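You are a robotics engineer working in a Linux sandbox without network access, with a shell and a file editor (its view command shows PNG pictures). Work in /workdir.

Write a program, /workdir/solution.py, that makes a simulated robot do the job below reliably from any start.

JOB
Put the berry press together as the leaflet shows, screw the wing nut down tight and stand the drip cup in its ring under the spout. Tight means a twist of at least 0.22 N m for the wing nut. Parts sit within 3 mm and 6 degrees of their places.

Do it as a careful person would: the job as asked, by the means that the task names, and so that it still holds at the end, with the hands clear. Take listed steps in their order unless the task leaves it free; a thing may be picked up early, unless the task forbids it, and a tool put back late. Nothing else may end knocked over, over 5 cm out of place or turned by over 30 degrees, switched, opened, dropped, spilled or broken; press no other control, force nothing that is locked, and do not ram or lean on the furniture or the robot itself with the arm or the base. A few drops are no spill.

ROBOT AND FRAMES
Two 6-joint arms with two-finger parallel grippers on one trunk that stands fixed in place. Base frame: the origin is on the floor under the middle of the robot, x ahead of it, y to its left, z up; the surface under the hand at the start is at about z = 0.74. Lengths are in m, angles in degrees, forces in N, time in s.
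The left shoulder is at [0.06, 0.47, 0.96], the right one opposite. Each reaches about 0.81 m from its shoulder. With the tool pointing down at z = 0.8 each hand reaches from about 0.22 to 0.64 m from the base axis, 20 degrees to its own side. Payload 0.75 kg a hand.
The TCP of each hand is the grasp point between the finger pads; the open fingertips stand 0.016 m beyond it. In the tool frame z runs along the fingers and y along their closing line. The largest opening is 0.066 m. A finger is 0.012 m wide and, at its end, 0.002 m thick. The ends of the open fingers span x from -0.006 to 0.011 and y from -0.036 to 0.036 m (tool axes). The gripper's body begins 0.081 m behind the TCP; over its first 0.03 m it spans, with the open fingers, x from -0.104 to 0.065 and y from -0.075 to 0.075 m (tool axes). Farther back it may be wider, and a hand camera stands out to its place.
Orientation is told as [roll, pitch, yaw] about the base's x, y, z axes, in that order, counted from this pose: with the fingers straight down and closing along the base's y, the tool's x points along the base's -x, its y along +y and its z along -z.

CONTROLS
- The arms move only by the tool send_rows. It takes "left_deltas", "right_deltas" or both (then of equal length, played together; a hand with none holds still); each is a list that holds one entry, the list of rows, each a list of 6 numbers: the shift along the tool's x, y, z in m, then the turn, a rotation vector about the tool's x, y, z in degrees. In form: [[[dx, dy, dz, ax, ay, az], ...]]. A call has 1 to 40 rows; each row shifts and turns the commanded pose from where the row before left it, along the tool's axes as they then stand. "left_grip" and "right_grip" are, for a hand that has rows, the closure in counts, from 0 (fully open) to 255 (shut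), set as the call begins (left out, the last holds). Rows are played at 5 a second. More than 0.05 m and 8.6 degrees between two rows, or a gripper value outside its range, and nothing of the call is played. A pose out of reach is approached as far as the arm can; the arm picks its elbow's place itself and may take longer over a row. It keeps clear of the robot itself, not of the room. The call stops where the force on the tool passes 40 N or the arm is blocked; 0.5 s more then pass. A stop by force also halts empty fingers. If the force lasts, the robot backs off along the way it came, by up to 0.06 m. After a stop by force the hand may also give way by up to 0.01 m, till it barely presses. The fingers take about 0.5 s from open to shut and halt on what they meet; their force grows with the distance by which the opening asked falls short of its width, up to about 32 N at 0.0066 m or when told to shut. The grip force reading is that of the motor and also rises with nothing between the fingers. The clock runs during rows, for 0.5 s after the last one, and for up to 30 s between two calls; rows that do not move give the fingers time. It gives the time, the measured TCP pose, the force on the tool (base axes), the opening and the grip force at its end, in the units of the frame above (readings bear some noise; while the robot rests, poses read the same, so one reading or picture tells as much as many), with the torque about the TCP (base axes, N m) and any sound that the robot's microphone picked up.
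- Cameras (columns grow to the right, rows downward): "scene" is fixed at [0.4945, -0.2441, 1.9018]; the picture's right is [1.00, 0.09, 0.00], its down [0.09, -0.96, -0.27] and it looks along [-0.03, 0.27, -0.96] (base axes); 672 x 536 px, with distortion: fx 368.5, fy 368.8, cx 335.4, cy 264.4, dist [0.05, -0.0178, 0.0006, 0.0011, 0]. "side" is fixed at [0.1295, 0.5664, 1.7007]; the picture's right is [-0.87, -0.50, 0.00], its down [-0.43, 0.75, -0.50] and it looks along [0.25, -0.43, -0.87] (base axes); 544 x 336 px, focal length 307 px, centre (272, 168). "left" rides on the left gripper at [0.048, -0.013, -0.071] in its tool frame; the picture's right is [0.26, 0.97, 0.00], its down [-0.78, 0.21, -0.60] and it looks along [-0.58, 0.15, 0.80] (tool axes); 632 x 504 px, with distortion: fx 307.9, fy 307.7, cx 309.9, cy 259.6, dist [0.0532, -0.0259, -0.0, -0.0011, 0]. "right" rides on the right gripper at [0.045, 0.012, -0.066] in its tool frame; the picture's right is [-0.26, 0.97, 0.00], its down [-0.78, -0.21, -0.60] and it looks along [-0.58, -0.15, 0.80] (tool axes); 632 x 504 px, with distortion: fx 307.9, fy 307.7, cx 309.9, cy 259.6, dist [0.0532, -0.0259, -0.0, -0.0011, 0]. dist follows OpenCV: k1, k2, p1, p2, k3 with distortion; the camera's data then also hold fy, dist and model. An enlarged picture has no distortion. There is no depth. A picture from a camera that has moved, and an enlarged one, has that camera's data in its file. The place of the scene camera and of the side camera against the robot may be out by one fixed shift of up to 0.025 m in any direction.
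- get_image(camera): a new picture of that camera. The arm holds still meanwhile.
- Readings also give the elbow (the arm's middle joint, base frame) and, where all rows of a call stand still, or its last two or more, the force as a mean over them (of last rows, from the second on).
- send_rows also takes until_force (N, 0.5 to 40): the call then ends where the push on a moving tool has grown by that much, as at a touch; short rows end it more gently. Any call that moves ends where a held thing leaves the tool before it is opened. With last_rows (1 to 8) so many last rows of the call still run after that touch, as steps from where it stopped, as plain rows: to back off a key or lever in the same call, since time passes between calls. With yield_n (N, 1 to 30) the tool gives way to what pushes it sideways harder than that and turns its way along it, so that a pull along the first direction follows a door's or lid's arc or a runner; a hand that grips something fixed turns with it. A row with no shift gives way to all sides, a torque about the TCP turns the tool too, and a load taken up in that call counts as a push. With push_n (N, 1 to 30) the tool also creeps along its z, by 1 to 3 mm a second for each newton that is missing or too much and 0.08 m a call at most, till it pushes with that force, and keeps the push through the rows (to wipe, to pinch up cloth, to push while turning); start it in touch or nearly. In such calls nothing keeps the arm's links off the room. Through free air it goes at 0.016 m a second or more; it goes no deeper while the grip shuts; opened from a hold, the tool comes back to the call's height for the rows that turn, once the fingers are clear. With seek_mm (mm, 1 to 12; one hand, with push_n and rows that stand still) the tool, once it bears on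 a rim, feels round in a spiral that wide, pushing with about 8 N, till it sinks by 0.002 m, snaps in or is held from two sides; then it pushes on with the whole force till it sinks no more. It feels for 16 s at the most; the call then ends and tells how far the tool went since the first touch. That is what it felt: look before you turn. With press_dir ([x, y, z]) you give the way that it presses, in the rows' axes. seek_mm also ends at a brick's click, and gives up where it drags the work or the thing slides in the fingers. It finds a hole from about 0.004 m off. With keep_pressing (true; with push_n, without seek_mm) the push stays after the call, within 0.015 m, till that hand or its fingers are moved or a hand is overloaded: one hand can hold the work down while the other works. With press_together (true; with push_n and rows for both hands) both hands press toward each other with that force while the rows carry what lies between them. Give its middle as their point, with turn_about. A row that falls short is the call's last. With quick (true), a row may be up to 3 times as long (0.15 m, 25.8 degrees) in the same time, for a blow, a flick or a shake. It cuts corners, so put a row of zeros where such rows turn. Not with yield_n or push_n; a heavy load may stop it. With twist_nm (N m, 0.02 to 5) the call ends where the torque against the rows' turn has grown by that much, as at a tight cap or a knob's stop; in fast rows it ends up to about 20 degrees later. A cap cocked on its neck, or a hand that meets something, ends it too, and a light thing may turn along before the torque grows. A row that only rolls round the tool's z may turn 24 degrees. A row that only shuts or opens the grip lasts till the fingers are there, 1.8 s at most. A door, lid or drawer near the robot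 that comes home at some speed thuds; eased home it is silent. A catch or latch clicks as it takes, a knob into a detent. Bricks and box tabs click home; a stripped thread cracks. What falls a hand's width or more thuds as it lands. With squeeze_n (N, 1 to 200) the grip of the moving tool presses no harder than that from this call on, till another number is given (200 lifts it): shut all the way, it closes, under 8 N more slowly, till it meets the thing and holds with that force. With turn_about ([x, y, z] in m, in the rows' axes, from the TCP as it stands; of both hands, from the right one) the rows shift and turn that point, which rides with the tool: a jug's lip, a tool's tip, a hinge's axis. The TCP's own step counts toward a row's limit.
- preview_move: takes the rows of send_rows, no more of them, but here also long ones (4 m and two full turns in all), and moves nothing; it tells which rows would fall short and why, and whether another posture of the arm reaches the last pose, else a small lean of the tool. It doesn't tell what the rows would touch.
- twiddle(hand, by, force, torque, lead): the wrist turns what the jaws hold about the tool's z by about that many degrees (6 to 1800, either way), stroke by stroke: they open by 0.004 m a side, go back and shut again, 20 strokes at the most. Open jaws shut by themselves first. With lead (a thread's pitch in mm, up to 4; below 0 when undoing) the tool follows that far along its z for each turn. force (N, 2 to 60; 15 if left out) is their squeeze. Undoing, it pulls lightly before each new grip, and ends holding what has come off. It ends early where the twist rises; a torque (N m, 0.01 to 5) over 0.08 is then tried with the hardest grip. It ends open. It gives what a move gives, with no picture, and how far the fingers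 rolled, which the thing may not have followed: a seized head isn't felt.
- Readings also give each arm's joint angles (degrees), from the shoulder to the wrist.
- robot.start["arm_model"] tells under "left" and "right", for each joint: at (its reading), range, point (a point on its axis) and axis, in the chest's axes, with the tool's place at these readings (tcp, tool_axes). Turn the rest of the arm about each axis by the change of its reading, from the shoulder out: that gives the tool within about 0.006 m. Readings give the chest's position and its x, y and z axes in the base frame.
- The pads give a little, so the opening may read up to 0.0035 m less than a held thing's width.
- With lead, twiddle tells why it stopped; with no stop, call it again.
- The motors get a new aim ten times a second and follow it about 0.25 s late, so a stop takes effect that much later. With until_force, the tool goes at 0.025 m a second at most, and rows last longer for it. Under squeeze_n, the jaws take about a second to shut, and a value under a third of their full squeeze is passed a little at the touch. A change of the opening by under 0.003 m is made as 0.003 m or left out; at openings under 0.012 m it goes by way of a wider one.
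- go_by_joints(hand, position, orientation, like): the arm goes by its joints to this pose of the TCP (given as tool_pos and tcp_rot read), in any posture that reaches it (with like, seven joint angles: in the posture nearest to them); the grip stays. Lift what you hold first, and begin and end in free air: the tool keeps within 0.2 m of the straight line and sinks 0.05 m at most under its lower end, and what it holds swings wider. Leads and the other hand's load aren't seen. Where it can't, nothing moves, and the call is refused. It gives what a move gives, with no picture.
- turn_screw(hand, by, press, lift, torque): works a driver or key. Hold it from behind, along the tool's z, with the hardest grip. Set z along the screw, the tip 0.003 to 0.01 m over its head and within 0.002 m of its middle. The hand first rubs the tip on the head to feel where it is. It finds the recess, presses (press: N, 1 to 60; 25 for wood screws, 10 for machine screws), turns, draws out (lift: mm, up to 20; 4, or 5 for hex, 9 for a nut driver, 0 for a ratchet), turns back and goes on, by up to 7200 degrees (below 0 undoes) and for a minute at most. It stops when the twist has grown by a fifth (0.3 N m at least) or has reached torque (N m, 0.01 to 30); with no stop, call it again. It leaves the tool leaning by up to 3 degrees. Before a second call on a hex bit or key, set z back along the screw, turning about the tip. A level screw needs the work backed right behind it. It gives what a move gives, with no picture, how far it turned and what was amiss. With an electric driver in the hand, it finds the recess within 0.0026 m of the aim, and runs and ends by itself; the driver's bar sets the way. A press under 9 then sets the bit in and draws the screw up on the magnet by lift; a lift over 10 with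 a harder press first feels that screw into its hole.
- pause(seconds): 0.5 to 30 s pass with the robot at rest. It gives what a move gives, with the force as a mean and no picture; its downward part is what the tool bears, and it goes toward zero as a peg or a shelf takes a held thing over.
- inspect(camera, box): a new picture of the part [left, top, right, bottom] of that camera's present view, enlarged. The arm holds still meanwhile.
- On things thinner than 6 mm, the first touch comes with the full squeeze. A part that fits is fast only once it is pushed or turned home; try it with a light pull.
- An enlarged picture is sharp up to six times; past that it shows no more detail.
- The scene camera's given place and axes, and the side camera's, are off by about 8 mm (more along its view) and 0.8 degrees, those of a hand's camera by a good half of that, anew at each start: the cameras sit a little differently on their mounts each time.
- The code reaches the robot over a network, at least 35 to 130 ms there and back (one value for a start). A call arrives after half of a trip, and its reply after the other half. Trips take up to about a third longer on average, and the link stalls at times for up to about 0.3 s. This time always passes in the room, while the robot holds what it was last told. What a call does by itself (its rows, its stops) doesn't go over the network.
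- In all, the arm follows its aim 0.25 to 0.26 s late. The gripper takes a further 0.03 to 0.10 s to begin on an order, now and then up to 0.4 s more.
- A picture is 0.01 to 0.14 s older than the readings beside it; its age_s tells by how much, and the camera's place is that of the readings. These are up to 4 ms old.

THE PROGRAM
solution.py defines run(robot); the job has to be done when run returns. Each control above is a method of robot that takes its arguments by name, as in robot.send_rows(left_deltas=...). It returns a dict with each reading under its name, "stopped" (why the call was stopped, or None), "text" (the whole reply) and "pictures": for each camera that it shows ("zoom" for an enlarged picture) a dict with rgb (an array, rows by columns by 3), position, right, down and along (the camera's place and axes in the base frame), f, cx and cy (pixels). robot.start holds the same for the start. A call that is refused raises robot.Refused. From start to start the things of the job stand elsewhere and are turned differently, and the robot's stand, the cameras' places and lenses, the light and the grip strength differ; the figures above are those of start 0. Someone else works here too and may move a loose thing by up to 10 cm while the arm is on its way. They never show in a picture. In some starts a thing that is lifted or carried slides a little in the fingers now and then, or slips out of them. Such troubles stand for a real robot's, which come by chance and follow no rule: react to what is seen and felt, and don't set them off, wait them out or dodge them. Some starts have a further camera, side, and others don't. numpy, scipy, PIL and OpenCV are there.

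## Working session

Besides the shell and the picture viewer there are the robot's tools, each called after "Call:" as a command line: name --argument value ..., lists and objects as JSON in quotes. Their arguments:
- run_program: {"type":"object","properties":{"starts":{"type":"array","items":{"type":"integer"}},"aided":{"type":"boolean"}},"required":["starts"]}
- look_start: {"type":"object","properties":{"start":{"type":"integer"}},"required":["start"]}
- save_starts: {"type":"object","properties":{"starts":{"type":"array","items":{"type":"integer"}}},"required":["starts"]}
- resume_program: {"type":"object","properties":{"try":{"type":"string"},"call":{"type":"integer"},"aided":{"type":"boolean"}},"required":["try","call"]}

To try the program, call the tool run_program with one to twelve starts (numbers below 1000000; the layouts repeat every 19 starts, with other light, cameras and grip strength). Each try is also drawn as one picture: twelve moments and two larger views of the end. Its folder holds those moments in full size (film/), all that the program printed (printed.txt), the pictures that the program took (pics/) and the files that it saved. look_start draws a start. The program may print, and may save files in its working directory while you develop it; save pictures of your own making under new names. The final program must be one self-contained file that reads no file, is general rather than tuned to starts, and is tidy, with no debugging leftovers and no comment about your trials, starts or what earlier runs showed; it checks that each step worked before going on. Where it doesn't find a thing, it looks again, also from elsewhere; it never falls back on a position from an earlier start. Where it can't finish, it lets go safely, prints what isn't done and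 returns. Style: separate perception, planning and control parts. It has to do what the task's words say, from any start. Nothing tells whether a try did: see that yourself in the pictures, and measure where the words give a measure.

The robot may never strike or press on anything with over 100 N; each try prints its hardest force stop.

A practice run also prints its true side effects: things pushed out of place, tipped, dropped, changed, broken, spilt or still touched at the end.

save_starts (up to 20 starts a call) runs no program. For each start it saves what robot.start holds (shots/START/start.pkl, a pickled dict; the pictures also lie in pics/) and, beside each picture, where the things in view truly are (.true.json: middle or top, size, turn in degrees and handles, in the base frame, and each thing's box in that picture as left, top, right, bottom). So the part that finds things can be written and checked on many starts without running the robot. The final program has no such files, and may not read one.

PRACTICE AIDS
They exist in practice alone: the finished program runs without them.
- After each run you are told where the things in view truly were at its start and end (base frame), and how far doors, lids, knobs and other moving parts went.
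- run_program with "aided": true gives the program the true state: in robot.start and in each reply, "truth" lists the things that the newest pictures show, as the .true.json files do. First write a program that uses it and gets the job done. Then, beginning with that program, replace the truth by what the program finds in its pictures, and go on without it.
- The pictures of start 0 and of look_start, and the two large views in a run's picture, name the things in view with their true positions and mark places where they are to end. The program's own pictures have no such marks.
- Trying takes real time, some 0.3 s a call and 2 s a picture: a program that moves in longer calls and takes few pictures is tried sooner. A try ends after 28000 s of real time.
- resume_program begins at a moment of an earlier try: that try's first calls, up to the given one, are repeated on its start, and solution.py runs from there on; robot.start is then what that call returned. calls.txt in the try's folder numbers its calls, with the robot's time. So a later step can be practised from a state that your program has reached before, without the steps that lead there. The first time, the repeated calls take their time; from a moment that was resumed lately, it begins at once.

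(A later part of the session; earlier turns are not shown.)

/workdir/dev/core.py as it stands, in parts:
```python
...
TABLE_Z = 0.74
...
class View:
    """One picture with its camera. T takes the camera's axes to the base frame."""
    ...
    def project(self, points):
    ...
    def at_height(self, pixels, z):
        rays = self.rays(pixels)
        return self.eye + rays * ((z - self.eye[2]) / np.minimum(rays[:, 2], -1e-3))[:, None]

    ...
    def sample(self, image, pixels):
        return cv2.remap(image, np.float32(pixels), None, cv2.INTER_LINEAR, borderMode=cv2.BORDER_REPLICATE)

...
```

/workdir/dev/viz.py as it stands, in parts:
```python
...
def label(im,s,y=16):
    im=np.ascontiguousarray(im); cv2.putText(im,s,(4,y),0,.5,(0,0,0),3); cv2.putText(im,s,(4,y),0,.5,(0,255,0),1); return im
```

```bash
cd /workdir && cat src/35_calibration.py src/50_arm.py dev/build.py dev/exp.py dev/mos.py dev/e_mosaic.py dev/viz.py
```

```text
class Calibration:
    """Kalman filter for the errors of the joints' readings and of the scene camera's place.

    Its state also holds the pose of the press, which serves as the common landmark.
    """

    PARTS = {"left": slice(0, 6), "right": slice(6, 12), "scene": slice(12, 18), "press": slice(18, 24)}
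    UNMODELLED = (1.5 * MM, 0.45 * DEG)

    def __init__(self, scene, press):
        self.offsets = {hand: np.zeros(6) for hand in HANDS}
        self.scene, self.press = scene, press
        joints = np.diag((np.array([1.2, 1.2, 1.2, 2.5, 2.0, 1.5]) * DEG) ** 2)
        self.cov = block_diag(joints, joints, spread(15 * MM, 1 * DEG),
                              spread((40 * MM, 40 * MM, 2 * MM), (0.05 * DEG, 0.05 * DEG, 6 * DEG)))

    def sensitivity(self, arm, point):
        """How a fixed body at a point seems to move, seen from an arm or the scene camera, per state."""
        H = np.zeros((6, 24))
        if arm is None:
            name, origin, J = "scene", self.scene[:3, 3], np.eye(6)
        else:
            name, origin, J = arm.name, arm.pose[:3, 3], arm.kin.jacobian(arm.q)
        H[:, self.PARTS[name]] = -lever(point - origin) @ J
        return H

    def doubt(self, arm, T, press=False):
        """Covariance of the apparent pose of a body at T."""
        H = self.sensitivity(arm, T[:3, 3])
        if press:
            H[:, self.PARTS["press"]] = np.eye(6)
        cov = H @ self.cov @ H.T
        if arm is None:
            return cov + spread(0.3 * MM, 0.2 * DEG), H
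        return cov + spread_about(T, arm.pose[:3, 3], spread(*self.UNMODELLED)), H

    def learn(self, arm, fit):
        """Takes in a fit of the press that had doubt() as its prior."""
        prior, H = self.doubt(arm, self.press, press=True)
        gain = self.cov @ H.T @ np.linalg.inv(prior)
        change = gain @ step_between(self.press, fit.T)
        self.cov = self.cov - gain @ (prior - fit.cov) @ gain.T
        for hand in HANDS:
            self.offsets[hand] = self.offsets[hand] + change[self.PARTS[hand]]
        self.scene = moved(self.scene, change[self.PARTS["scene"]])
        self.press = moved(self.press, change[self.PARTS["press"]])
# ======================================================================================
# Control: moving one arm
# ======================================================================================

class Arm:
    """Moves one arm along paths of true joint angles.

    The joints are soft and stick, so each motor is aimed a little ahead of its joint:
    by half its dead band toward where it is going, and by a learnt sag.
    """

    HALF_BAND = np.array([0.08, 0.75, 0.40, 0.25, 0.18, 0.22]) * DEG

    def __init__(self, robot, name):
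        self.robot, self.name = robot, name
        self.kin = Kinematics(robot.start["arm_model"][name], robot.start["chest position"])
        self.calibration = None
        self.reply = robot.start
        self.command = self.read_pose
        self.camera = inverse(self.read_pose) @ camera_frame(robot.start["pictures"][name])
        self.sag, self.side = np.zeros(6), np.zeros(6)
        self.aim = self.kin.solve(self.read_pose)
        self.held = None

    @property
    def offsets(self):
        return np.zeros(6) if self.calibration is None else self.calibration.offsets[self.name]

    @property
    def read_pose(self):
        return tool_frame(self.reply[self.name + "_tool_pos"], self.reply[self.name + "_tcp_rot"])

    @property
    def q(self):
        read = self.kin.joints(self.reply[self.name + "_joint angles"])
        fine = self.kin.solve(self.read_pose)
        return (fine if np.all(np.abs(fine - read) < 0.5 * DEG) else read) + self.offsets

    @property
    def pose(self):
        return self.kin.forward(self.q)

    @property
    def opening(self):
        return self.reply[self.name + "_width"]

    def _send(self, commands, rest, **options):
        rows = []
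        for T in commands:
            step, self.command = inverse(self.command) @ T, T
            rows.append([*step[:3, 3].tolist(), *(turn_vector(step[:3, :3]) / DEG).tolist()])
        rows += [[0.0] * 6] * rest
        for first in range(0, len(rows), 40):
            self.reply = self.robot.send_rows(**{self.name + "_deltas": [rows[first:first + 40]]}, **options)
            if self.reply["stopped"]:
                reason = self.reply["stopped"]
                self._resync()
                raise Trouble(f"the {self.name} arm stopped: {reason}")

    def _resync(self):
        """Takes up the command from where the arm is, after it has not done what was sent."""
        self.command, self.aim = self.read_pose, self.q - self.offsets
        self.sag, self.side = np.zeros(6), np.zeros(6)

    def follow(self, path, stride=30 * MM, free=True, rest=1):
        """Goes through a list of joint vectors, at most a stride for each row.

        In free air the arm learns its sag from where it ends.
        """
        path = np.asarray(path) - self.offsets
        if np.isnan(path).any():
            raise Trouble(f"the {self.name} arm cannot reach")
        commands, anchor = [], self.q - self.offsets if free else self.aim
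        for q in self._paced(self.aim, path, stride):
            going = np.abs(q - anchor) > 0.12 * DEG
            self.side, anchor = np.where(going, np.sign(q - anchor), self.side), np.where(going, q, anchor)
            commands.append(self.kin.forward(q + self.sag + self.side * self.HALF_BAND))
        self.aim = path[-1]
        self._send(self._within_limits(commands), rest)
        if free:
            miss = self.aim - (self.q - self.offsets)
            if np.linalg.norm(self.kin.forward(self.aim)[:3, 3] - self.read_pose[:3, 3]) > 30 * MM:
                self._resync()
                raise Trouble(f"the {self.name} arm did not get there")
            self.sag = np.clip(self.sag + 0.7 * miss, -3 * DEG, 3 * DEG)

    def _paced(self, start, path, stride):
        """Joint vectors, one for each row, that start and end gently."""
        fine = [start]
        for q in path:
            count = int(np.abs(q - fine[-1]).max() / (3 * DEG)) + 1
            fine += list(np.linspace(fine[-1], q, count + 1)[1:])
        fine = np.array(fine)
        places = np.array([self.kin.forward(q)[:3, 3] for q in fine])
        lengths = np.maximum(np.linalg.norm(np.diff(places, axis=0), axis=1),
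                             np.abs(np.diff(fine, axis=0)).max(1) * 0.2) + 1e-9
        marks = np.r_[0, np.cumsum(lengths)]
        speeds = np.ones(math.ceil(marks[-1] / stride) + (marks[-1] > stride))
        speeds[[0, -1]] = 0.5
        wanted = np.cumsum(speeds) / speeds.sum() * marks[-1]
        return np.stack([np.interp(wanted, marks, joint) for joint in fine.T], 1)

    def _within_limits(self, commands):
        """Splits the steps that are longer than a row may be."""
        result = []
        for T in commands:
            last = result[-1] if result else self.command
            step = step_between(last, T)
            count = int(max(np.linalg.norm(step[:3]) / (48 * MM), np.linalg.norm(step[3:]) / (8.4 * DEG))) + 1
            result += [moved(last, step * (k + 1) / count) for k in range(count)]
        return result

    def through(self, poses, stride=12 * MM, free=True, rest=1):
        """Goes on straight lines through the poses."""
        fine = [self.kin.forward(self.aim + self.offsets)]
        for T in poses:
            fine += between(fine[-1], T, 8 * MM)
        path = self.kin.solve(np.array(fine))
        if not np.all(np.abs(np.diff(path, axis=0)) < 30 * DEG):
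            raise Trouble(f"the {self.name} arm cannot reach")
        self.follow(path[1:], stride, free, rest)

    def miss(self, T, point):
        """How far a point that rides with the tool is from where it would be at pose T."""
        return apply(self.pose, point) - apply(T, point)

    def settle(self, T, point=PAD, tolerance=1.5 * MM, tries=8):
        """Nudges the arm in free air till the point is within tolerance."""
        for _ in range(tries):
            if (np.linalg.norm(self.miss(T, point)) < tolerance
                    and np.linalg.norm(step_between(self.pose, T)[3:]) < 1.2 * DEG):
                return
            self.through([T])

    def set_opening(self, opening):
        counts = int(np.clip(round(255 * (1 - opening / FULL_OPENING)), 0, 255))
        self._send([], 3, **{self.name + "_grip": counts})
import glob,sys
parts=[open(f).read().rstrip('\n') for f in sorted(glob.glob('/workdir/src/*.py'))]
src='\n\n\n'.join(parts)+'\n'
open('/workdir/dev/core.py','w').write(src)
if len(sys.argv)>1 and sys.argv[1]=='final':
    open('/workdir/solution.py','w').write(src)
elif len(sys.argv)>1:
    open('/workdir/solution.py','w').write(src+'\n\n'+'\n\n'.join(open(f).read() for f in sys.argv[1:]))
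import pickle, time
class Exp:
    def __init__(s,robot):
        s.robot=robot; s.r=robot.start; s.log=[]; s.moves=[]
        s.kin={h:Kinematics(s.r['arm_model'][h],s.r['chest position']) for h in HANDS} if 'arm_model' in s.r else None
        s.cmd={h:s.pose(h) for h in HANDS}
    def pose(s,h): return tool_frame(s.r[h+'_tool_pos'],s.r[h+'_tcp_rot'])
    def q(s,h): return s.kin[h].joints(s.r[h+'_joint angles'])
    def play(s,h,poses,grip=None,hold=3,**kw):
        rr=[]
        for T in poses:
            d=inverse(s.cmd[h])@T; rr.append([float(v) for v in np.r_[d[:3,3],turn_vector(d[:3,:3])/DEG]]); s.cmd[h]=T
        rr+=[[0]*6]*hold
        while rr:
            k={h+'_deltas':[rr[:40]]}
            if grip is not None: k[h+'_grip']=grip
            s.r=s.robot.send_rows(**k,**kw); rr=rr[40:]
        s.moves.append(dict(h=h,cmd=s.cmd[h],r={k:v for k,v in s.r.items() if k not in('pictures','text','truth')}))
        if s.r['stopped']: print('STOPPED',s.r['stopped'])
        return s.r
    def goq(s,h,q1,**kw):
        k=s.kin[h]; q0=k.solve(s.cmd[h]); n=1
        while True:
            P=[k.forward(q0+(q1-q0)*i/n) for i in range(n+1)]
            st=np.array([step_between(a,b) for a,b in zip(P,P[1:])])
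            if np.linalg.norm(st[:,:3],axis=1).max()<0.04 and np.linalg.norm(st[:,3:],axis=1).max()<8*DEG: break
            n+=1
        return s.play(h,P[1:],**kw)
    def go(s,h,T,**kw): return s.goq(h,s.kin[h].solve(T),**kw)
    def line(s,h,T,step=0.02,**kw):
        A=s.cmd[h]; st=step_between(A,T); n=int(max(1,np.ceil(np.linalg.norm(st[:3])/step),np.ceil(np.linalg.norm(st[3:])/(7*DEG))))
        return s.play(h,[moved(A,st*(i+1)/n) for i in range(n)],**kw)
    def pic(s,cam,tag='',box=None):
        r=s.robot.get_image(camera=cam) if box is None else s.robot.inspect(camera=cam,box=[int(round(v)) for v in box])
        p=list(r['pictures'].values())[0]
        s.log.append(dict(cam=cam,tag=tag,box=box,pic=p,r={k:v for k,v in s.r.items() if k not in('pictures','text')},truth=r.get('truth'),cmd=dict(s.cmd)))
        return p
    def zoom(s,cam,P,tag,z=6,c=None):
        c=c or s.robot.start['pictures'][cam]; H,W=c['rgb'].shape[:2]
        u,v=View(c,np.ones(3)).project(np.array(P,float)); w,h=W/z/2,H/z/2
        u=np.clip(u,w,W-w); v=np.clip(v,h,H-h)
        return s.pic(cam,tag,[u-w,v-h,u+w,v+h])
    def save(s): pickle.dump(s.log,open('log.pkl','wb')); pickle.dump(s.moves,open('moves.pkl','wb'))
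import sys; sys.path.insert(0,'dev')
from core import *; from viz import *
def mosaic(wide,tiles,scale=1250):
    white=white_point(wide['rgb']); whole=View(wide,white); eye=whole.eye
    f=scale*(eye[2]-TABLE_Z); W,H=int(1.6*scale),int(.74*scale)
    pic=dict(rgb=np.zeros((H,W,3),np.uint8),position=eye,right=-Y,down=-X,along=-Z,f=f,cx=(0.8-eye[1])*scale,cy=(0.88-eye[0])*scale)
    top=View(pic,white); uv=np.stack(np.meshgrid(np.arange(W),np.arange(H)),-1).astype(float)
    P=eye+np.dstack([(uv-top.centre)/f,np.ones((H,W))])@top.T[:3,:3].T
    base=whole.sample(whole.raw.astype('f4'),whole.project(P)); acc=base*1e-3; wsum=np.full((H,W),1e-3)
    for t in tiles:
        v=View(t,white); px=v.project(P); w=np.clip(np.minimum(px,[v.width-1,v.height-1]-px).min(-1),0,20)
        if (w>0).sum()<100: continue
        im=v.sample(v.raw.astype('f4'),px); g=np.median((base[w>0]+2)/(im[w>0]+2),axis=0); acc+=im*g*w[...,None]; wsum+=w
    pic['rgb']=np.clip(acc/wsum[...,None],0,255).astype('u1')
    return pic
if __name__=='__main__':
    ims=[]
    for s in range(10):
        L=pickle.load(open(f'runs/011_start{s}/log.pkl','rb')); p=mosaic(L[0]['pic'],[l['pic'] for l in L if l['tag']=='tile'])
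        pickle.dump((p,L[0]['truth']),open(f'dev/mos{s}.pkl','wb'))
        ims.append(label(cv2.resize(p['rgb'][:,:,::-1],None,fx=.48,fy=.48,interpolation=cv2.INTER_AREA),f"{s} {np.round(p['position'],2)}"))
    grid(ims,2,'dev/a.png')
def run(robot):
    e=Exp(robot)
    park={'left':np.radians([35,-30,75,0,100,0]),'right':np.radians([-35,-30,75,0,100,0])}
    for h in HANDS: e.goq(h,park[h])
    c=e.pic('scene','all')
    if 'side' in robot.start['pictures']: e.pic('side','all')
    v=View(c,np.ones(3)); H,W=c['rgb'].shape[:2]
    px=v.project(np.array([[x,y,z] for x in(.16,.86) for y in(-.78,.78) for z in (.74,.82)]))
    lo=np.maximum(px.min(0),0); hi=np.minimum(px.max(0),[W,H]); size=np.array([W,H])/3.5
    n=np.ceil((hi-lo-8)/(size-8)).astype(int)
    for u in np.linspace(lo[0],hi[0]-size[0],n[0]):
        for w in np.linspace(lo[1],hi[1]-size[1],n[1]): e.pic('scene','tile',[u,w,u+size[0],w+size[1]])
    for h in HANDS: e.pic(h,'park')
    e.save()
import cv2, numpy as np, pickle
import core as C
from grid import grid
def draw(view,items,others=(),k=2,crop=None,im=None):
    if im is None: im=cv2.resize(view.raw[:,:,::-1],None,fx=k,fy=k,interpolation=cv2.INTER_CUBIC)
    allp=[]
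    for shape,T,col in items:
        c=C.Contour(view,shape,T,others,2000)
        for p,cr in zip(c.pixels,c.crease):
            q=(p+0.5)*k-0.5
            cv2.circle(im,(int(q[0]*8),int(q[1]*8)),8,col if not cr else (255,255,0),-1,cv2.LINE_AA,3)
        allp.append(c.pixels)
    if crop:
        p=np.vstack(allp)
        if len(p):
            m=(p.min(0)+p.max(0))/2*k; h=crop//2
            x=int(np.clip(m[0],h,max(h,im.shape[1]-h))); y=int(np.clip(m[1],h,max(h,im.shape[0]-h))); im=im[y-h:y+h,x-h:x+h]
    return im
def label(im,s,y=16):
    im=np.ascontiguousarray(im); cv2.putText(im,s,(4,y),0,.5,(0,0,0),3); cv2.putText(im,s,(4,y),0,.5,(0,255,0),1); return im
```

```bash
cd /workdir && export OMP_NUM_THREADS=1 && python3 -c "
import pickle,cv2,numpy as np
p,t=pickle.load(open('dev/mos0.pkl','rb'))
cv2.imwrite('dev/a.png',p['rgb'][:,:,::-1])
for x in t: print(x)
"; ls runs; ls runs/007_start0/pics | head -50
```

```text
{'name': 'sieve disc', 'centre': [0.364, -0.259, 0.759], 'size': [0.084, 0.084, 0.022], 'yaw': -87.0, 'tilt': 0, 'foot_top_z': [0.748, 0.77]}
{'name': 'basket stave', 'centre': [0.495, 0.483, 0.779], 'size': [0.014, 0.032, 0.078], 'yaw': 95.0, 'tilt': 0, 'foot_top_z': [0.74, 0.818]}
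{'name': 'basket stave', 'centre': [0.304, 0.435, 0.787], 'size': [0.014, 0.032, 0.078], 'yaw': 130.0, 'tilt': 0, 'foot_top_z': [0.748, 0.826]}
{'name': 'basket stave', 'centre': [0.443, 0.488, 0.779], 'size': [0.014, 0.032, 0.078], 'yaw': -163.0, 'tilt': 0, 'foot_top_z': [0.74, 0.818]}
{'name': 'basket stave', 'centre': [0.264, 0.124, 0.747], 'size': [0.014, 0.032, 0.078], 'yaw': -60.0, 'tilt': 90, 'foot_top_z': [0.74, 0.754]}
{'name': 'basket stave', 'centre': [0.289, 0.254, 0.787], 'size': [0.014, 0.032, 0.078], 'yaw': -168.0, 'tilt': 0, 'foot_top_z': [0.748, 0.826]}
{'name': 'basket stave', 'centre': [0.577, 0.146, 0.779], 'size': [0.014, 0.032, 0.078], 'yaw': -1.0, 'tilt': 0, 'foot_top_z': [0.74, 0.818]}
{'name': 'basket stave', 'centre': [0.475, 0.157, 0.779], 'size': [0.014, 0.032, 0.078], 'yaw': 58.0, 'tilt': 0, 'foot_top_z': [0.74, 0.818]}
{'name': 'basket stave', 'centre': [0.433, 0.202, 0.787], 'size': [0.014, 0.032, 0.078], 'yaw': 66.0, 'tilt': 0, 'foot_top_z': [0.748, 0.826]}
{'name': 'steel hoop', 'centre': [0.481, 0.342, 0.761], 'size': [0.176, 0.129, 0.014], 'yaw': -77.0, 'tilt': 4, 'foot_top_z': [0.748, 0.774]}
{'name': 'press plate', 'centre': [0.371, -0.382, 0.778], 'size': [0.088, 0.088, 0.06], 'yaw': -87.0, 'tilt': 0, 'foot_top_z': [0.748, 0.808]}
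{'name': 'spacer block', 'centre': [0.597, -0.09, 0.745], 'size': [0.05, 0.05, 0.011], 'yaw': 79.0, 'tilt': 0, 'foot_top_z': [0.74, 0.751]}
{'name': 'spacer block', 'centre': [0.63, -0.207, 0.752], 'size': [0.05, 0.05, 0.011], 'yaw': -165.0, 'tilt': 16, 'foot_top_z': [0.739, 0.765]}
{'name': 'thrust washer', 'centre': [0.482, -0.401, 0.76], 'size': [0.036, 0.036, 0.008], 'yaw': -87.0, 'tilt': 0, 'foot_top_z': [0.756, 0.764]}
{'name': 'drip cup', 'centre': [0.392, -0.511, 0.757], 'size': [0.054, 0.053, 0.034], 'yaw': -129.0, 'tilt': 0, 'foot_top_z': [0.74, 0.774]}
{'name': 'wing nut', 'centre': [0.521, -0.326, 0.76], 'size': [0.092, 0.032, 0.024], 'yaw': -168.0, 'tilt': 0, 'foot_top_z': [0.748, 0.772]}
002_start11
003_start18
004_start18
006_start18
006_start3
006_start7
007_start0
007_start18
008_start0
008_start7
009_start1
009_start20
010_start1
010_start20
011_start0
011_start1
011_start2
011_start3
011_start4
011_start5
011_start6
011_start7
011_start8
011_start9
000_left.json
000_left.png
000_right.json
000_right.png
000_scene.json
000_scene.png
000_side.json
000_side.png
004_scene.json
004_scene.png
007_zoom.json
007_zoom.png
009_zoom.json
009_zoom.png
012_zoom.json
012_zoom.png
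015_zoom.json
015_zoom.png
017_zoom.json
017_zoom.png
020_zoom.json
020_zoom.png
027_right.json
027_right.png
032_right.json
032_right.png
037_right.json
037_right.png
042_right.json
042_right.png
047_right.json
047_right.png
052_right.json
052_right.png
060_left.json
060_left.png
064_left.json
064_left.png
070_left.json
070_left.png
075_left.json
075_left.png
081_left.json
081_left.png
087_left.json
087_left.png
094_left.json
094_left.png
099_left.json
099_left.png
```

View /workdir/dev/a.png

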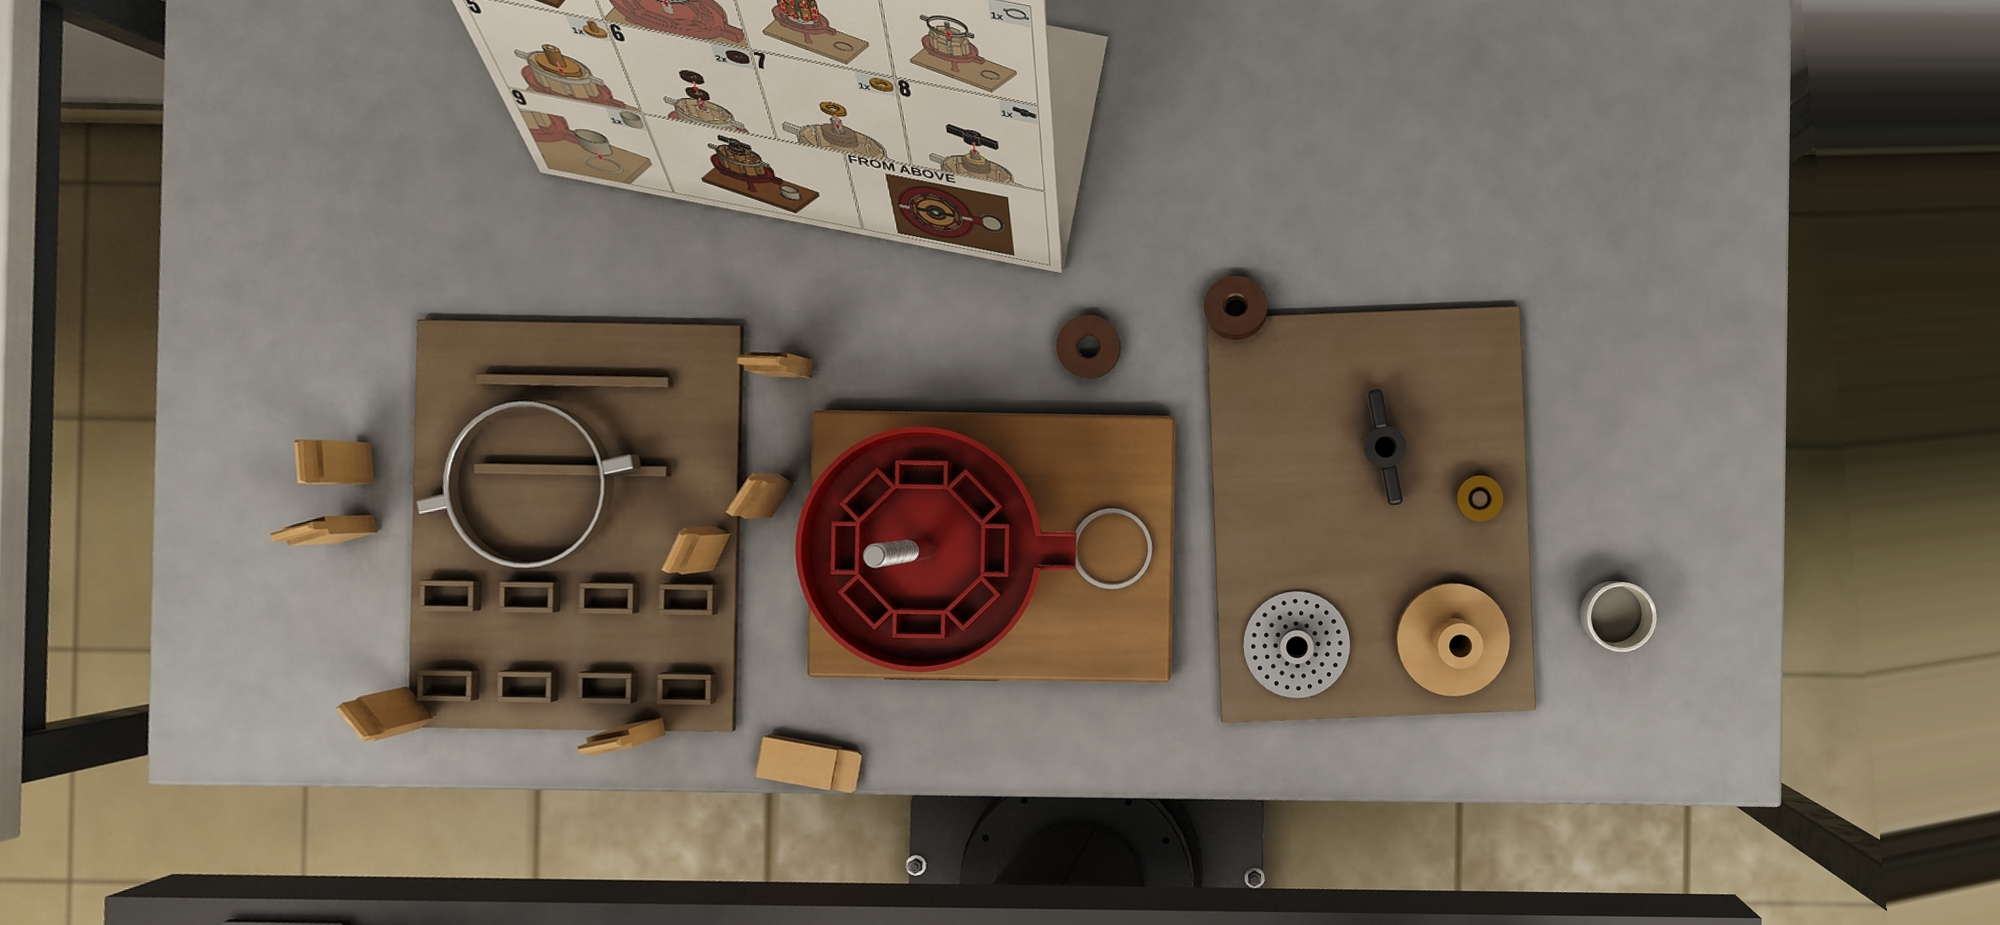

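Call:
run_program --starts '[10,11,12,13,14,15,16,17,18]' --aided true

```text
start 10: the program ran to its end; ended at 13 s after 22 calls; force stops 0; side effects: none; picture: runs/012_start10/film.png
truly, at the start (base frame, m): sieve disc middle [0.348, -0.162, 0.759], turned -90.0 degrees; basket stave middle [0.365, 0.586, 0.747], turned -109.0 degrees; basket stave middle [0.501, 0.243, 0.759], turned -90.0 degrees; basket stave middle [0.365, 0.4, 0.787], turned -1.0 degrees; basket stave middle [0.281, 0.581, 0.779], turned -170.0 degrees; basket stave middle [0.356, 0.45, 0.787], turned -179.0 degrees; basket stave middle [0.435, 0.531, 0.787], turned -29.0 degrees; basket stave middle [0.366, 0.293, 0.787], turned -142.0 degrees; basket stave middle [0.658, 0.304, 0.771], turned 174.0 degrees; steel hoop middle [0.528, 0.412, 0.765], turned -90.0 degrees; press plate middle [0.348, -0.285, 0.778], turned -90.0 degrees; spacer block middle [0.675, -0.144, 0.745], turned 108.0 degrees; spacer block middle [0.458, -0.232, 0.753], turned -90.0 degrees; thrust washer middle [0.458, -0.31, 0.76], turned -90.0 degrees; drip cup middle [0.443, -0.421, 0.757], turned 138.0 degrees; wing nut middle [0.545, -0.401, 0.752], turned -141.0 degrees
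truly, at the end (base frame, m): sieve disc middle [0.348, -0.162, 0.759], turned -90.0 degrees; basket stave middle [0.365, 0.586, 0.747], turned -109.0 degrees; basket stave middle [0.501, 0.243, 0.759], turned -90.0 degrees; basket stave middle [0.365, 0.4, 0.787], turned -1.0 degrees; basket stave middle [0.281, 0.581, 0.779], turned -170.0 degrees; basket stave middle [0.356, 0.45, 0.787], turned -179.0 degrees; basket stave middle [0.435, 0.531, 0.787], turned -29.0 degrees; basket stave middle [0.366, 0.293, 0.787], turned -142.0 degrees; basket stave middle [0.658, 0.304, 0.771], turned 174.0 degrees; steel hoop middle [0.528, 0.412, 0.765], turned -90.0 degrees; press plate middle [0.348, -0.285, 0.778], turned -90.0 degrees; spacer block middle [0.675, -0.144, 0.745], turned 108.0 degrees; spacer block middle [0.458, -0.232, 0.753], turned -90.0 degrees; thrust washer middle [0.458, -0.31, 0.76], turned -90.0 degrees; drip cup middle [0.443, -0.421, 0.757], turned 138.0 degrees; wing nut middle [0.545, -0.401, 0.752], turned -141.0 degrees

start 11: the program ran to its end; ended at 12 s after 18 calls; force stops 0; side effects: none; picture: runs/012_start11/film.png
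truly, at the start (base frame, m): sieve disc middle [0.331, -0.441, 0.759], turned -87.0 degrees; basket stave middle [0.448, 0.377, 0.779], turned 117.0 degrees; basket stave middle [0.52, 0.278, 0.787], turned 64.0 degrees; basket stave middle [0.533, 0.324, 0.779], turned -132.0 degrees; basket stave middle [0.293, 0.176, 0.787], turned 164.0 degrees; basket stave middle [0.355, 0.218, 0.787], turned 34.0 degrees; basket stave middle [0.454, 0.243, 0.787], turned 25.0 degrees; basket stave middle [0.65, 0.012, 0.779], turned 151.0 degrees; basket stave middle [0.586, -0.072, 0.779], turned 107.0 degrees; steel hoop middle [0.524, 0.095, 0.761], turned 112.0 degrees; press plate middle [0.351, -0.633, 0.777], turned 13.0 degrees; spacer block middle [0.471, -0.455, 0.753], turned 61.0 degrees; spacer block middle [0.63, -0.242, 0.745], turned -140.0 degrees; thrust washer middle [0.448, -0.583, 0.76], turned -87.0 degrees; drip cup middle [0.507, -0.553, 0.765], turned 96.0 degrees; wing nut middle [0.724, -0.455, 0.752], turned 131.0 degrees
truly, at the end (base frame, m): sieve disc middle [0.331, -0.441, 0.759], turned -87.0 degrees; basket stave middle [0.448, 0.377, 0.779], turned 117.0 degrees; basket stave middle [0.52, 0.278, 0.787], turned 64.0 degrees; basket stave middle [0.533, 0.324, 0.779], turned -132.0 degrees; basket stave middle [0.293, 0.176, 0.787], turned 164.0 degrees; basket stave middle [0.355, 0.218, 0.787], turned 34.0 degrees; basket stave middle [0.454, 0.243, 0.787], turned 25.0 degrees; basket stave middle [0.65, 0.012, 0.779], turned 151.0 degrees; basket stave middle [0.586, -0.072, 0.779], turned 107.0 degrees; steel hoop middle [0.524, 0.095, 0.761], turned 112.0 degrees; press plate middle [0.351, -0.633, 0.777], turned 13.0 degrees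; spacer block middle [0.471, -0.455, 0.753], turned 61.0 degrees; spacer block middle [0.63, -0.242, 0.745], turned -140.0 degrees; thrust washer middle [0.448, -0.583, 0.76], turned -87.0 degrees; drip cup middle [0.507, -0.553, 0.765], turned 96.0 degrees; wing nut middle [0.724, -0.455, 0.752], turned 131.0 degrees

start 12: the program ran to its end; ended at 11 s after 22 calls; force stops 0; side effects: none; picture: runs/012_start12/film.png
truly, at the start (base frame, m): sieve disc middle [0.321, -0.189, 0.759], turned 173.0 degrees; basket stave middle [0.336, 0.604, 0.779], turned 45.0 degrees; basket stave middle [0.286, 0.438, 0.787], turned 104.0 degrees; basket stave middle [0.429, 0.423, 0.787], turned 15.0 degrees; basket stave middle [0.427, 0.362, 0.787], turned 32.0 degrees; basket stave middle [0.438, 0.316, 0.787], turned -103.0 degrees; basket stave middle [0.493, 0.289, 0.787], turned -16.0 degrees; basket stave middle [0.575, 0.236, 0.747], turned 140.0 degrees; basket stave middle [0.585, 0.177, 0.779], turned -25.0 degrees; steel hoop middle [0.575, 0.439, 0.76], turned -1.0 degrees; press plate middle [0.443, -0.134, 0.778], turned 176.0 degrees; spacer block middle [0.642, 0.174, 0.745], turned 82.0 degrees; spacer block middle [0.586, -0.303, 0.753], turned -5.0 degrees; thrust washer middle [0.431, -0.31, 0.76], turned -88.0 degrees; drip cup middle [0.595, -0.038, 0.757], turned -164.0 degrees; wing nut middle [0.64, -0.151, 0.752], turned 87.0 degrees
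truly, at the end (base frame, m): sieve disc middle [0.321, -0.189, 0.759], turned 173.0 degrees; basket stave middle [0.336, 0.604, 0.779], turned 45.0 degrees; basket stave middle [0.286, 0.438, 0.787], turned 104.0 degrees; basket stave middle [0.429, 0.423, 0.787], turned 15.0 degrees; basket stave middle [0.427, 0.362, 0.787], turned 32.0 degrees; basket stave middle [0.438, 0.316, 0.787], turned -103.0 degrees; basket stave middle [0.493, 0.289, 0.787], turned -16.0 degrees; basket stave middle [0.575, 0.236, 0.747], turned 140.0 degrees; basket stave middle [0.585, 0.177, 0.779], turned -25.0 degrees; steel hoop middle [0.575, 0.439, 0.76], turned -1.0 degrees; press plate middle [0.443, -0.134, 0.778], turned 176.0 degrees; spacer block middle [0.642, 0.174, 0.745], turned 82.0 degrees; spacer block middle [0.586, -0.303, 0.753], turned -5.0 degrees; thrust washer middle [0.431, -0.31, 0.76], turned -88.0 degrees; drip cup middle [0.595, -0.038, 0.757], turned -164.0 degrees; wing nut middle [0.64, -0.151, 0.752], turned 87.0 degrees

start 13: the program ran to its end; ended at 11 s after 18 calls; force stops 0; side effects: none; picture: runs/012_start13/film.png
truly, at the start (base frame, m): sieve disc middle [0.363, -0.149, 0.759], turned 78.0 degrees; basket stave middle [0.397, 0.255, 0.779], turned 173.0 degrees; basket stave middle [0.508, 0.539, 0.787], turned 53.0 degrees; basket stave middle [0.442, 0.57, 0.779], turned -80.0 degrees; basket stave middle [0.288, 0.167, 0.779], turned -8.0 degrees; basket stave middle [0.591, 0.243, 0.779], turned -78.0 degrees; basket stave middle [0.493, 0.241, 0.76], turned -90.0 degrees; basket stave middle [0.664, 0.291, 0.779], turned -95.0 degrees; basket stave middle [0.431, 0.516, 0.787], turned 107.0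 degrees; steel hoop middle [0.578, 0.418, 0.763], turned 94.0 degrees; press plate middle [0.465, -0.427, 0.77], turned -160.0 degrees; spacer block middle [0.651, 0.141, 0.745], turned -44.0 degrees; spacer block middle [0.664, -0.343, 0.75], turned 77.0 degrees; thrust washer middle [0.493, -0.298, 0.76], turned -91.0 degrees; drip cup middle [0.386, -0.248, 0.765], turned 61.0 degrees; wing nut middle [0.697, -0.184, 0.752], turned 163.0 degrees
truly, at the end (base frame, m): sieve disc middle [0.363, -0.149, 0.759], turned 78.0 degrees; basket stave middle [0.397, 0.255, 0.779], turned 173.0 degrees; basket stave middle [0.508, 0.539, 0.787], turned 53.0 degrees; basket stave middle [0.442, 0.57, 0.779], turned -80.0 degrees; basket stave middle [0.288, 0.167, 0.779], turned -8.0 degrees; basket stave middle [0.591, 0.243, 0.779], turned -78.0 degrees; basket stave middle [0.493, 0.241, 0.76], turned -90.0 degrees; basket stave middle [0.664, 0.291, 0.779], turned -95.0 degrees; basket stave middle [0.431, 0.516, 0.787], turned 107.0 degrees; steel hoop middle [0.578, 0.418, 0.763], turned 94.0 degrees; press plate middle [0.465, -0.427, 0.77], turned -160.0 degrees; spacer block middle [0.651, 0.141, 0.745], turned -44.0 degrees; spacer block middle [0.664, -0.343, 0.75], turned 77.0 degrees; thrust washer middle [0.493, -0.298, 0.76], turned -91.0 degrees; drip cup middle [0.386, -0.248, 0.765], turned 61.0 degrees; wing nut middle [0.697, -0.184, 0.752], turned 163.0 degrees

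start 14: the program ran to its end; ended at 12 s after 22 calls; force stops 0; side effects: none; picture: runs/012_start14/film.png
truly, at the start (base frame, m): sieve disc middle [0.367, -0.231, 0.759], turned 93.0 degrees; basket stave middle [0.464, 0.347, 0.787], turned 53.0 degrees; basket stave middle [0.344, 0.323, 0.787], turned -5.0 degrees; basket stave middle [0.391, 0.616, 0.779], turned -78.0 degrees; basket stave middle [0.64, 0.156, 0.779], turned -115.0 degrees; basket stave middle [0.302, 0.578, 0.779], turned -87.0 degrees; basket stave middle [0.588, 0.252, 0.779], turned 133.0 degrees; basket stave middle [0.289, 0.226, 0.779], turned 61.0 degrees; basket stave middle [0.634, 0.261, 0.779], turned -178.0 degrees; steel hoop middle [0.521, 0.501, 0.76], turned 114.0 degrees; press plate middle [0.348, -0.402, 0.77], turned -120.0 degrees; spacer block middle [0.619, 0.016, 0.745], turned -88.0 degrees; spacer block middle [0.502, -0.393, 0.745], turned -81.0 degrees; thrust washer middle [0.458, -0.31, 0.76], turned -90.0 degrees; drip cup middle [0.363, -0.131, 0.765], turned -27.0 degrees; wing nut middle [0.573, -0.188, 0.76], turned 0.0 degrees
truly, at the end (base frame, m): sieve disc middle [0.367, -0.231, 0.759], turned 93.0 degrees; basket stave middle [0.464, 0.347, 0.787], turned 53.0 degrees; basket stave middle [0.344, 0.323, 0.787], turned -5.0 degrees; basket stave middle [0.391, 0.616, 0.779], turned -78.0 degrees; basket stave middle [0.64, 0.156, 0.779], turned -115.0 degrees; basket stave middle [0.302, 0.578, 0.779], turned -87.0 degrees; basket stave middle [0.588, 0.252, 0.779], turned 133.0 degrees; basket stave middle [0.289, 0.226, 0.779], turned 61.0 degrees; basket stave middle [0.634, 0.261, 0.779], turned -178.0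 degrees; steel hoop middle [0.521, 0.501, 0.76], turned 114.0 degrees; press plate middle [0.348, -0.402, 0.77], turned -120.0 degrees; spacer block middle [0.619, 0.016, 0.745], turned -88.0 degrees; spacer block middle [0.502, -0.393, 0.745], turned -81.0 degrees; thrust washer middle [0.458, -0.31, 0.76], turned -90.0 degrees; drip cup middle [0.363, -0.131, 0.765], turned -27.0 degrees; wing nut middle [0.573, -0.188, 0.76], turned 0.0 degrees

start 15: the program ran to its end; ended at 13 s after 22 calls; force stops 0; side effects: none; picture: runs/012_start15/film.png
truly, at the start (base frame, m): sieve disc middle [0.383, -0.361, 0.759], turned 75.0 degrees; basket stave middle [0.359, 0.1, 0.787], turned 69.0 degrees; basket stave middle [0.299, 0.148, 0.787], turned 132.0 degrees; basket stave middle [0.29, 0.197, 0.787], turned -171.0 degrees; basket stave middle [0.532, 0.389, 0.779], turned 50.0 degrees; basket stave middle [0.421, 0.333, 0.787], turned 95.0 degrees; basket stave middle [0.291, 0.387, 0.779], turned 105.0 degrees; basket stave middle [0.593, 0.045, 0.779], turned 35.0 degrees; basket stave middle [0.64, -0.058, 0.779], turned 27.0 degrees; steel hoop middle [0.555, 0.188, 0.762], turned 1.0 degrees; press plate middle [0.369, -0.54, 0.778], turned -83.0 degrees; spacer block middle [0.489, -0.591, 0.745], turned 88.0 degrees; spacer block middle [0.544, -0.315, 0.753], turned -132.0 degrees; thrust washer middle [0.458, -0.51, 0.76], turned -90.0 degrees; drip cup middle [0.596, -0.534, 0.765], turned -67.0 degrees; wing nut middle [0.578, -0.429, 0.76], turned 15.0 degrees
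truly, at the end (base frame, m): sieve disc middle [0.383, -0.361, 0.759], turned 75.0 degrees; basket stave middle [0.359, 0.1, 0.787], turned 69.0 degrees; basket stave middle [0.299, 0.148, 0.787], turned 132.0 degrees; basket stave middle [0.29, 0.197, 0.787], turned -171.0 degrees; basket stave middle [0.532, 0.389, 0.779], turned 50.0 degrees; basket stave middle [0.421, 0.333, 0.787], turned 95.0 degrees; basket stave middle [0.291, 0.387, 0.779], turned 105.0 degrees; basket stave middle [0.593, 0.045, 0.779], turned 35.0 degrees; basket stave middle [0.64, -0.058, 0.779], turned 27.0 degrees; steel hoop middle [0.555, 0.188, 0.762], turned 1.0 degrees; press plate middle [0.369, -0.54, 0.778], turned -83.0 degrees; spacer block middle [0.489, -0.591, 0.745], turned 88.0 degrees; spacer block middle [0.544, -0.315, 0.753], turned -132.0 degrees; thrust washer middle [0.458, -0.51, 0.76], turned -90.0 degrees; drip cup middle [0.596, -0.534, 0.765], turned -67.0 degrees; wing nut middle [0.578, -0.429, 0.76], turned 15.0 degrees

start 16: the program ran to its end; ended at 12 s after 22 calls; force stops 0; side effects: none; picture: runs/012_start16/film.png
truly, at the start (base frame, m): sieve disc middle [0.327, -0.034, 0.759], turned 164.0 degrees; basket stave middle [0.5, 0.693, 0.779], turned -98.0 degrees; basket stave middle [0.275, 0.287, 0.779], turned -43.0 degrees; basket stave middle [0.293, 0.585, 0.787], turned -18.0 degrees; basket stave middle [0.495, 0.405, 0.787], turned 67.0 degrees; basket stave middle [0.357, 0.621, 0.787], turned -142.0 degrees; basket stave middle [0.43, 0.411, 0.787], turned -124.0 degrees; basket stave middle [0.559, 0.418, 0.787], turned 131.0 degrees; basket stave middle [0.647, 0.344, 0.779], turned -137.0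 degrees; steel hoop middle [0.535, 0.539, 0.764], turned 164.0 degrees; press plate middle [0.343, -0.199, 0.778], turned -180.0 degrees; spacer block middle [0.633, 0.054, 0.745], turned -43.0 degrees; spacer block middle [0.528, -0.337, 0.745], turned -163.0 degrees; thrust washer middle [0.458, -0.21, 0.76], turned -90.0 degrees; drip cup middle [0.453, -0.007, 0.765], turned 18.0 degrees; wing nut middle [0.63, 0.236, 0.752], turned 166.0 degrees
truly, at the end (base frame, m): sieve disc middle [0.327, -0.034, 0.759], turned 164.0 degrees; basket stave middle [0.5, 0.693, 0.779], turned -98.0 degrees; basket stave middle [0.275, 0.287, 0.779], turned -43.0 degrees; basket stave middle [0.293, 0.585, 0.787], turned -18.0 degrees; basket stave middle [0.495, 0.405, 0.787], turned 67.0 degrees; basket stave middle [0.357, 0.621, 0.787], turned -142.0 degrees; basket stave middle [0.43, 0.411, 0.787], turned -124.0 degrees; basket stave middle [0.559, 0.418, 0.787], turned 131.0 degrees; basket stave middle [0.647, 0.344, 0.779], turned -137.0 degrees; steel hoop middle [0.535, 0.539, 0.764], turned 164.0 degrees; press plate middle [0.343, -0.199, 0.778], turned -180.0 degrees; spacer block middle [0.633, 0.054, 0.745], turned -43.0 degrees; spacer block middle [0.528, -0.337, 0.745], turned -163.0 degrees; thrust washer middle [0.458, -0.21, 0.76], turned -90.0 degrees; drip cup middle [0.453, -0.007, 0.765], turned 18.0 degrees; wing nut middle [0.63, 0.236, 0.752], turned 166.0 degrees

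start 17: the program ran to its end; ended at 11 s after 22 calls; force stops 0; side effects: none; picture: runs/012_start17/film.png
truly, at the start (base frame, m): sieve disc middle [0.358, -0.366, 0.759], turned -1.0 degrees; basket stave middle [0.319, 0.398, 0.747], turned -153.0 degrees; basket stave middle [0.36, 0.161, 0.787], turned 0.0 degrees; basket stave middle [0.366, 0.428, 0.779], turned 104.0 degrees; basket stave middle [0.596, 0.174, 0.787], turned 35.0 degrees; basket stave middle [0.582, 0.054, 0.779], turned 46.0 degrees; basket stave middle [0.285, -0.097, 0.779], turned 49.0 degrees; basket stave middle [0.291, 0.195, 0.787], turned -5.0 degrees; basket stave middle [0.631, 0.014, 0.779], turned -102.0 degrees; steel hoop middle [0.526, 0.322, 0.76], turned 81.0 degrees; press plate middle [0.383, -0.48, 0.778], turned -77.0 degrees; spacer block middle [0.62, -0.13, 0.745], turned -48.0 degrees; spacer block middle [0.517, -0.416, 0.753], turned 19.0 degrees; thrust washer middle [0.476, -0.534, 0.76], turned -88.0 degrees; drip cup middle [0.635, -0.243, 0.757], turned 28.0 degrees; wing nut middle [0.604, -0.459, 0.76], turned 76.0 degrees
truly, at the end (base frame, m): sieve disc middle [0.358, -0.366, 0.759], turned -1.0 degrees; basket stave middle [0.319, 0.398, 0.747], turned -153.0 degrees; basket stave middle [0.36, 0.161, 0.787], turned 0.0 degrees; basket stave middle [0.366, 0.428, 0.779], turned 104.0 degrees; basket stave middle [0.596, 0.174, 0.787], turned 35.0 degrees; basket stave middle [0.582, 0.054, 0.779], turned 46.0 degrees; basket stave middle [0.285, -0.097, 0.779], turned 49.0 degrees; basket stave middle [0.291, 0.195, 0.787], turned -5.0 degrees; basket stave middle [0.631, 0.014, 0.779], turned -102.0 degrees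; steel hoop middle [0.526, 0.322, 0.76], turned 81.0 degrees; press plate middle [0.383, -0.48, 0.778], turned -77.0 degrees; spacer block middle [0.62, -0.13, 0.745], turned -48.0 degrees; spacer block middle [0.517, -0.416, 0.753], turned 19.0 degrees; thrust washer middle [0.476, -0.534, 0.76], turned -88.0 degrees; drip cup middle [0.635, -0.243, 0.757], turned 28.0 degrees; wing nut middle [0.604, -0.459, 0.76], turned 76.0 degrees

start 18: the program ran to its end; ended at 11 s after 18 calls; force stops 0; side effects: none; picture: runs/012_start18/film.png
truly, at the start (base frame, m): sieve disc middle [0.337, -0.263, 0.759], turned -6.0 degrees; basket stave middle [0.296, 0.047, 0.779], turned -147.0 degrees; basket stave middle [0.293, 0.274, 0.787], turned 2.0 degrees; basket stave middle [0.344, 0.286, 0.787], turned 68.0 degrees; basket stave middle [0.291, 0.439, 0.787], turned 171.0 degrees; basket stave middle [0.359, 0.496, 0.779], turned 143.0 degrees; basket stave middle [0.42, 0.221, 0.787], turned 72.0 degrees; basket stave middle [0.289, 0.508, 0.779], turned 88.0 degrees; basket stave middle [0.301, 0.154, 0.779], turned -46.0 degrees; steel hoop middle [0.593, 0.341, 0.759], turned 48.0 degrees; press plate middle [0.334, -0.372, 0.778], turned -89.0 degrees; spacer block middle [0.342, -0.497, 0.745], turned -143.0 degrees; spacer block middle [0.443, -0.317, 0.753], turned -89.0 degrees; thrust washer middle [0.445, -0.395, 0.76], turned -89.0 degrees; drip cup middle [0.468, -0.555, 0.757], turned 167.0 degrees; wing nut middle [0.759, -0.33, 0.752], turned -126.0 degrees
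truly, at the end (base frame, m): sieve disc middle [0.337, -0.263, 0.759], turned -6.0 degrees; basket stave middle [0.296, 0.047, 0.779], turned -147.0 degrees; basket stave middle [0.293, 0.274, 0.787], turned 2.0 degrees; basket stave middle [0.344, 0.286, 0.787], turned 68.0 degrees; basket stave middle [0.291, 0.439, 0.787], turned 171.0 degrees; basket stave middle [0.359, 0.496, 0.779], turned 143.0 degrees; basket stave middle [0.42, 0.221, 0.787], turned 72.0 degrees; basket stave middle [0.289, 0.508, 0.779], turned 88.0 degrees; basket stave middle [0.301, 0.154, 0.779], turned -46.0 degrees; steel hoop middle [0.593, 0.341, 0.759], turned 48.0 degrees; press plate middle [0.334, -0.372, 0.778], turned -89.0 degrees; spacer block middle [0.342, -0.497, 0.745], turned -143.0 degrees; spacer block middle [0.443, -0.317, 0.753], turned -89.0 degrees; thrust washer middle [0.445, -0.395, 0.76], turned -89.0 degrees; drip cup middle [0.468, -0.555, 0.757], turned 167.0 degrees; wing nut middle [0.759, -0.33, 0.752], turned -126.0 degrees
```

```bash
cd /workdir && export OMP_NUM_THREADS=1 && cat > src/32_mosaic.py <<'EOF'
def overhead_picture(wide, tiles, scale=1250):
    """Joins enlarged pictures of the scene camera into one that looks straight down on the table."""
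    whole = View(wide, np.ones(3))
    eye, size = whole.eye, np.array([1.7, 0.8]) * scale
    width, height = size.astype(int)
    picture = dict(rgb=np.zeros((height, width, 3), np.uint8), position=eye, right=-Y, down=-X, along=-Z,
                   f=scale * (eye[2] - TABLE_Z), cx=(0.85 - eye[1]) * scale, cy=(0.92 - eye[0]) * scale)
    grid = np.stack(np.meshgrid(np.arange(4.5, width, 10), np.arange(4.5, height, 10)), -1)
    table = View(picture, np.ones(3)).at_height(grid, TABLE_Z).reshape(*grid.shape[:2], 3)

    def pixels_in(view):
        return cv2.resize(np.float32(view.project(table)), (width, height), interpolation=cv2.INTER_LINEAR)

    base = whole.sample(np.float32(whole.raw), pixels_in(whole))
    total, weights = base * 1e-3, np.full((height, width), 1e-3, np.float32)
    for tile in tiles:
        view = View(tile, np.ones(3))
        u, v = cv2.split(pixels_in(view))
        weight = np.clip(np.minimum(np.minimum(u, view.width - 1 - u), np.minimum(v, view.height - 1 - v)), 0, 20)
        x, y, w, h = cv2.boundingRect(np.uint8(weight > 0))
        if min(w, h) > 20:
            part = np.s_[y:y + h, x:x + w]
            rgb = view.sample(np.float32(view.raw), np.dstack([u[part], v[part]]))
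            gain = np.median(((base[part] + 2) / (rgb + 2))[::4, ::4][weight[part][::4, ::4] > 0], axis=0)
            total[part] += rgb * gain * weight[part][..., None]
            weights[part] += weight[part]
    picture["rgb"] = np.uint8(np.clip(total / weights[..., None], 0, 255))
    return picture
EOF
python3 dev/build.py && cat > dev/mos.py <<'EOF'
import sys,time,glob; sys.path.insert(0,'dev')
from core import *; from viz import *
ims=[]
for s in range(19):
    L=pickle.load(open(f'runs/{"011" if s<10 else "012"}_start{s}/log.pkl','rb')); t=time.time(); p=overhead_picture(L[0]['pic'],[l['pic'] for l in L if l['tag']=='tile'])
    pickle.dump((p,L[0]['truth'],L[0]['pic']),open(f'dev/mos{s}.pkl','wb'))
    ims.append(label(cv2.resize(p['rgb'][:,:,::-1],None,fx=.44,fy=.44,interpolation=cv2.INTER_AREA),f"{s} {np.round(p['position'],2)}"))
print(time.time()-t)
grid(ims[10:],2,'dev/a.png')
EOF
python3 dev/mos.py
```

```text
0.6262331008911133
```

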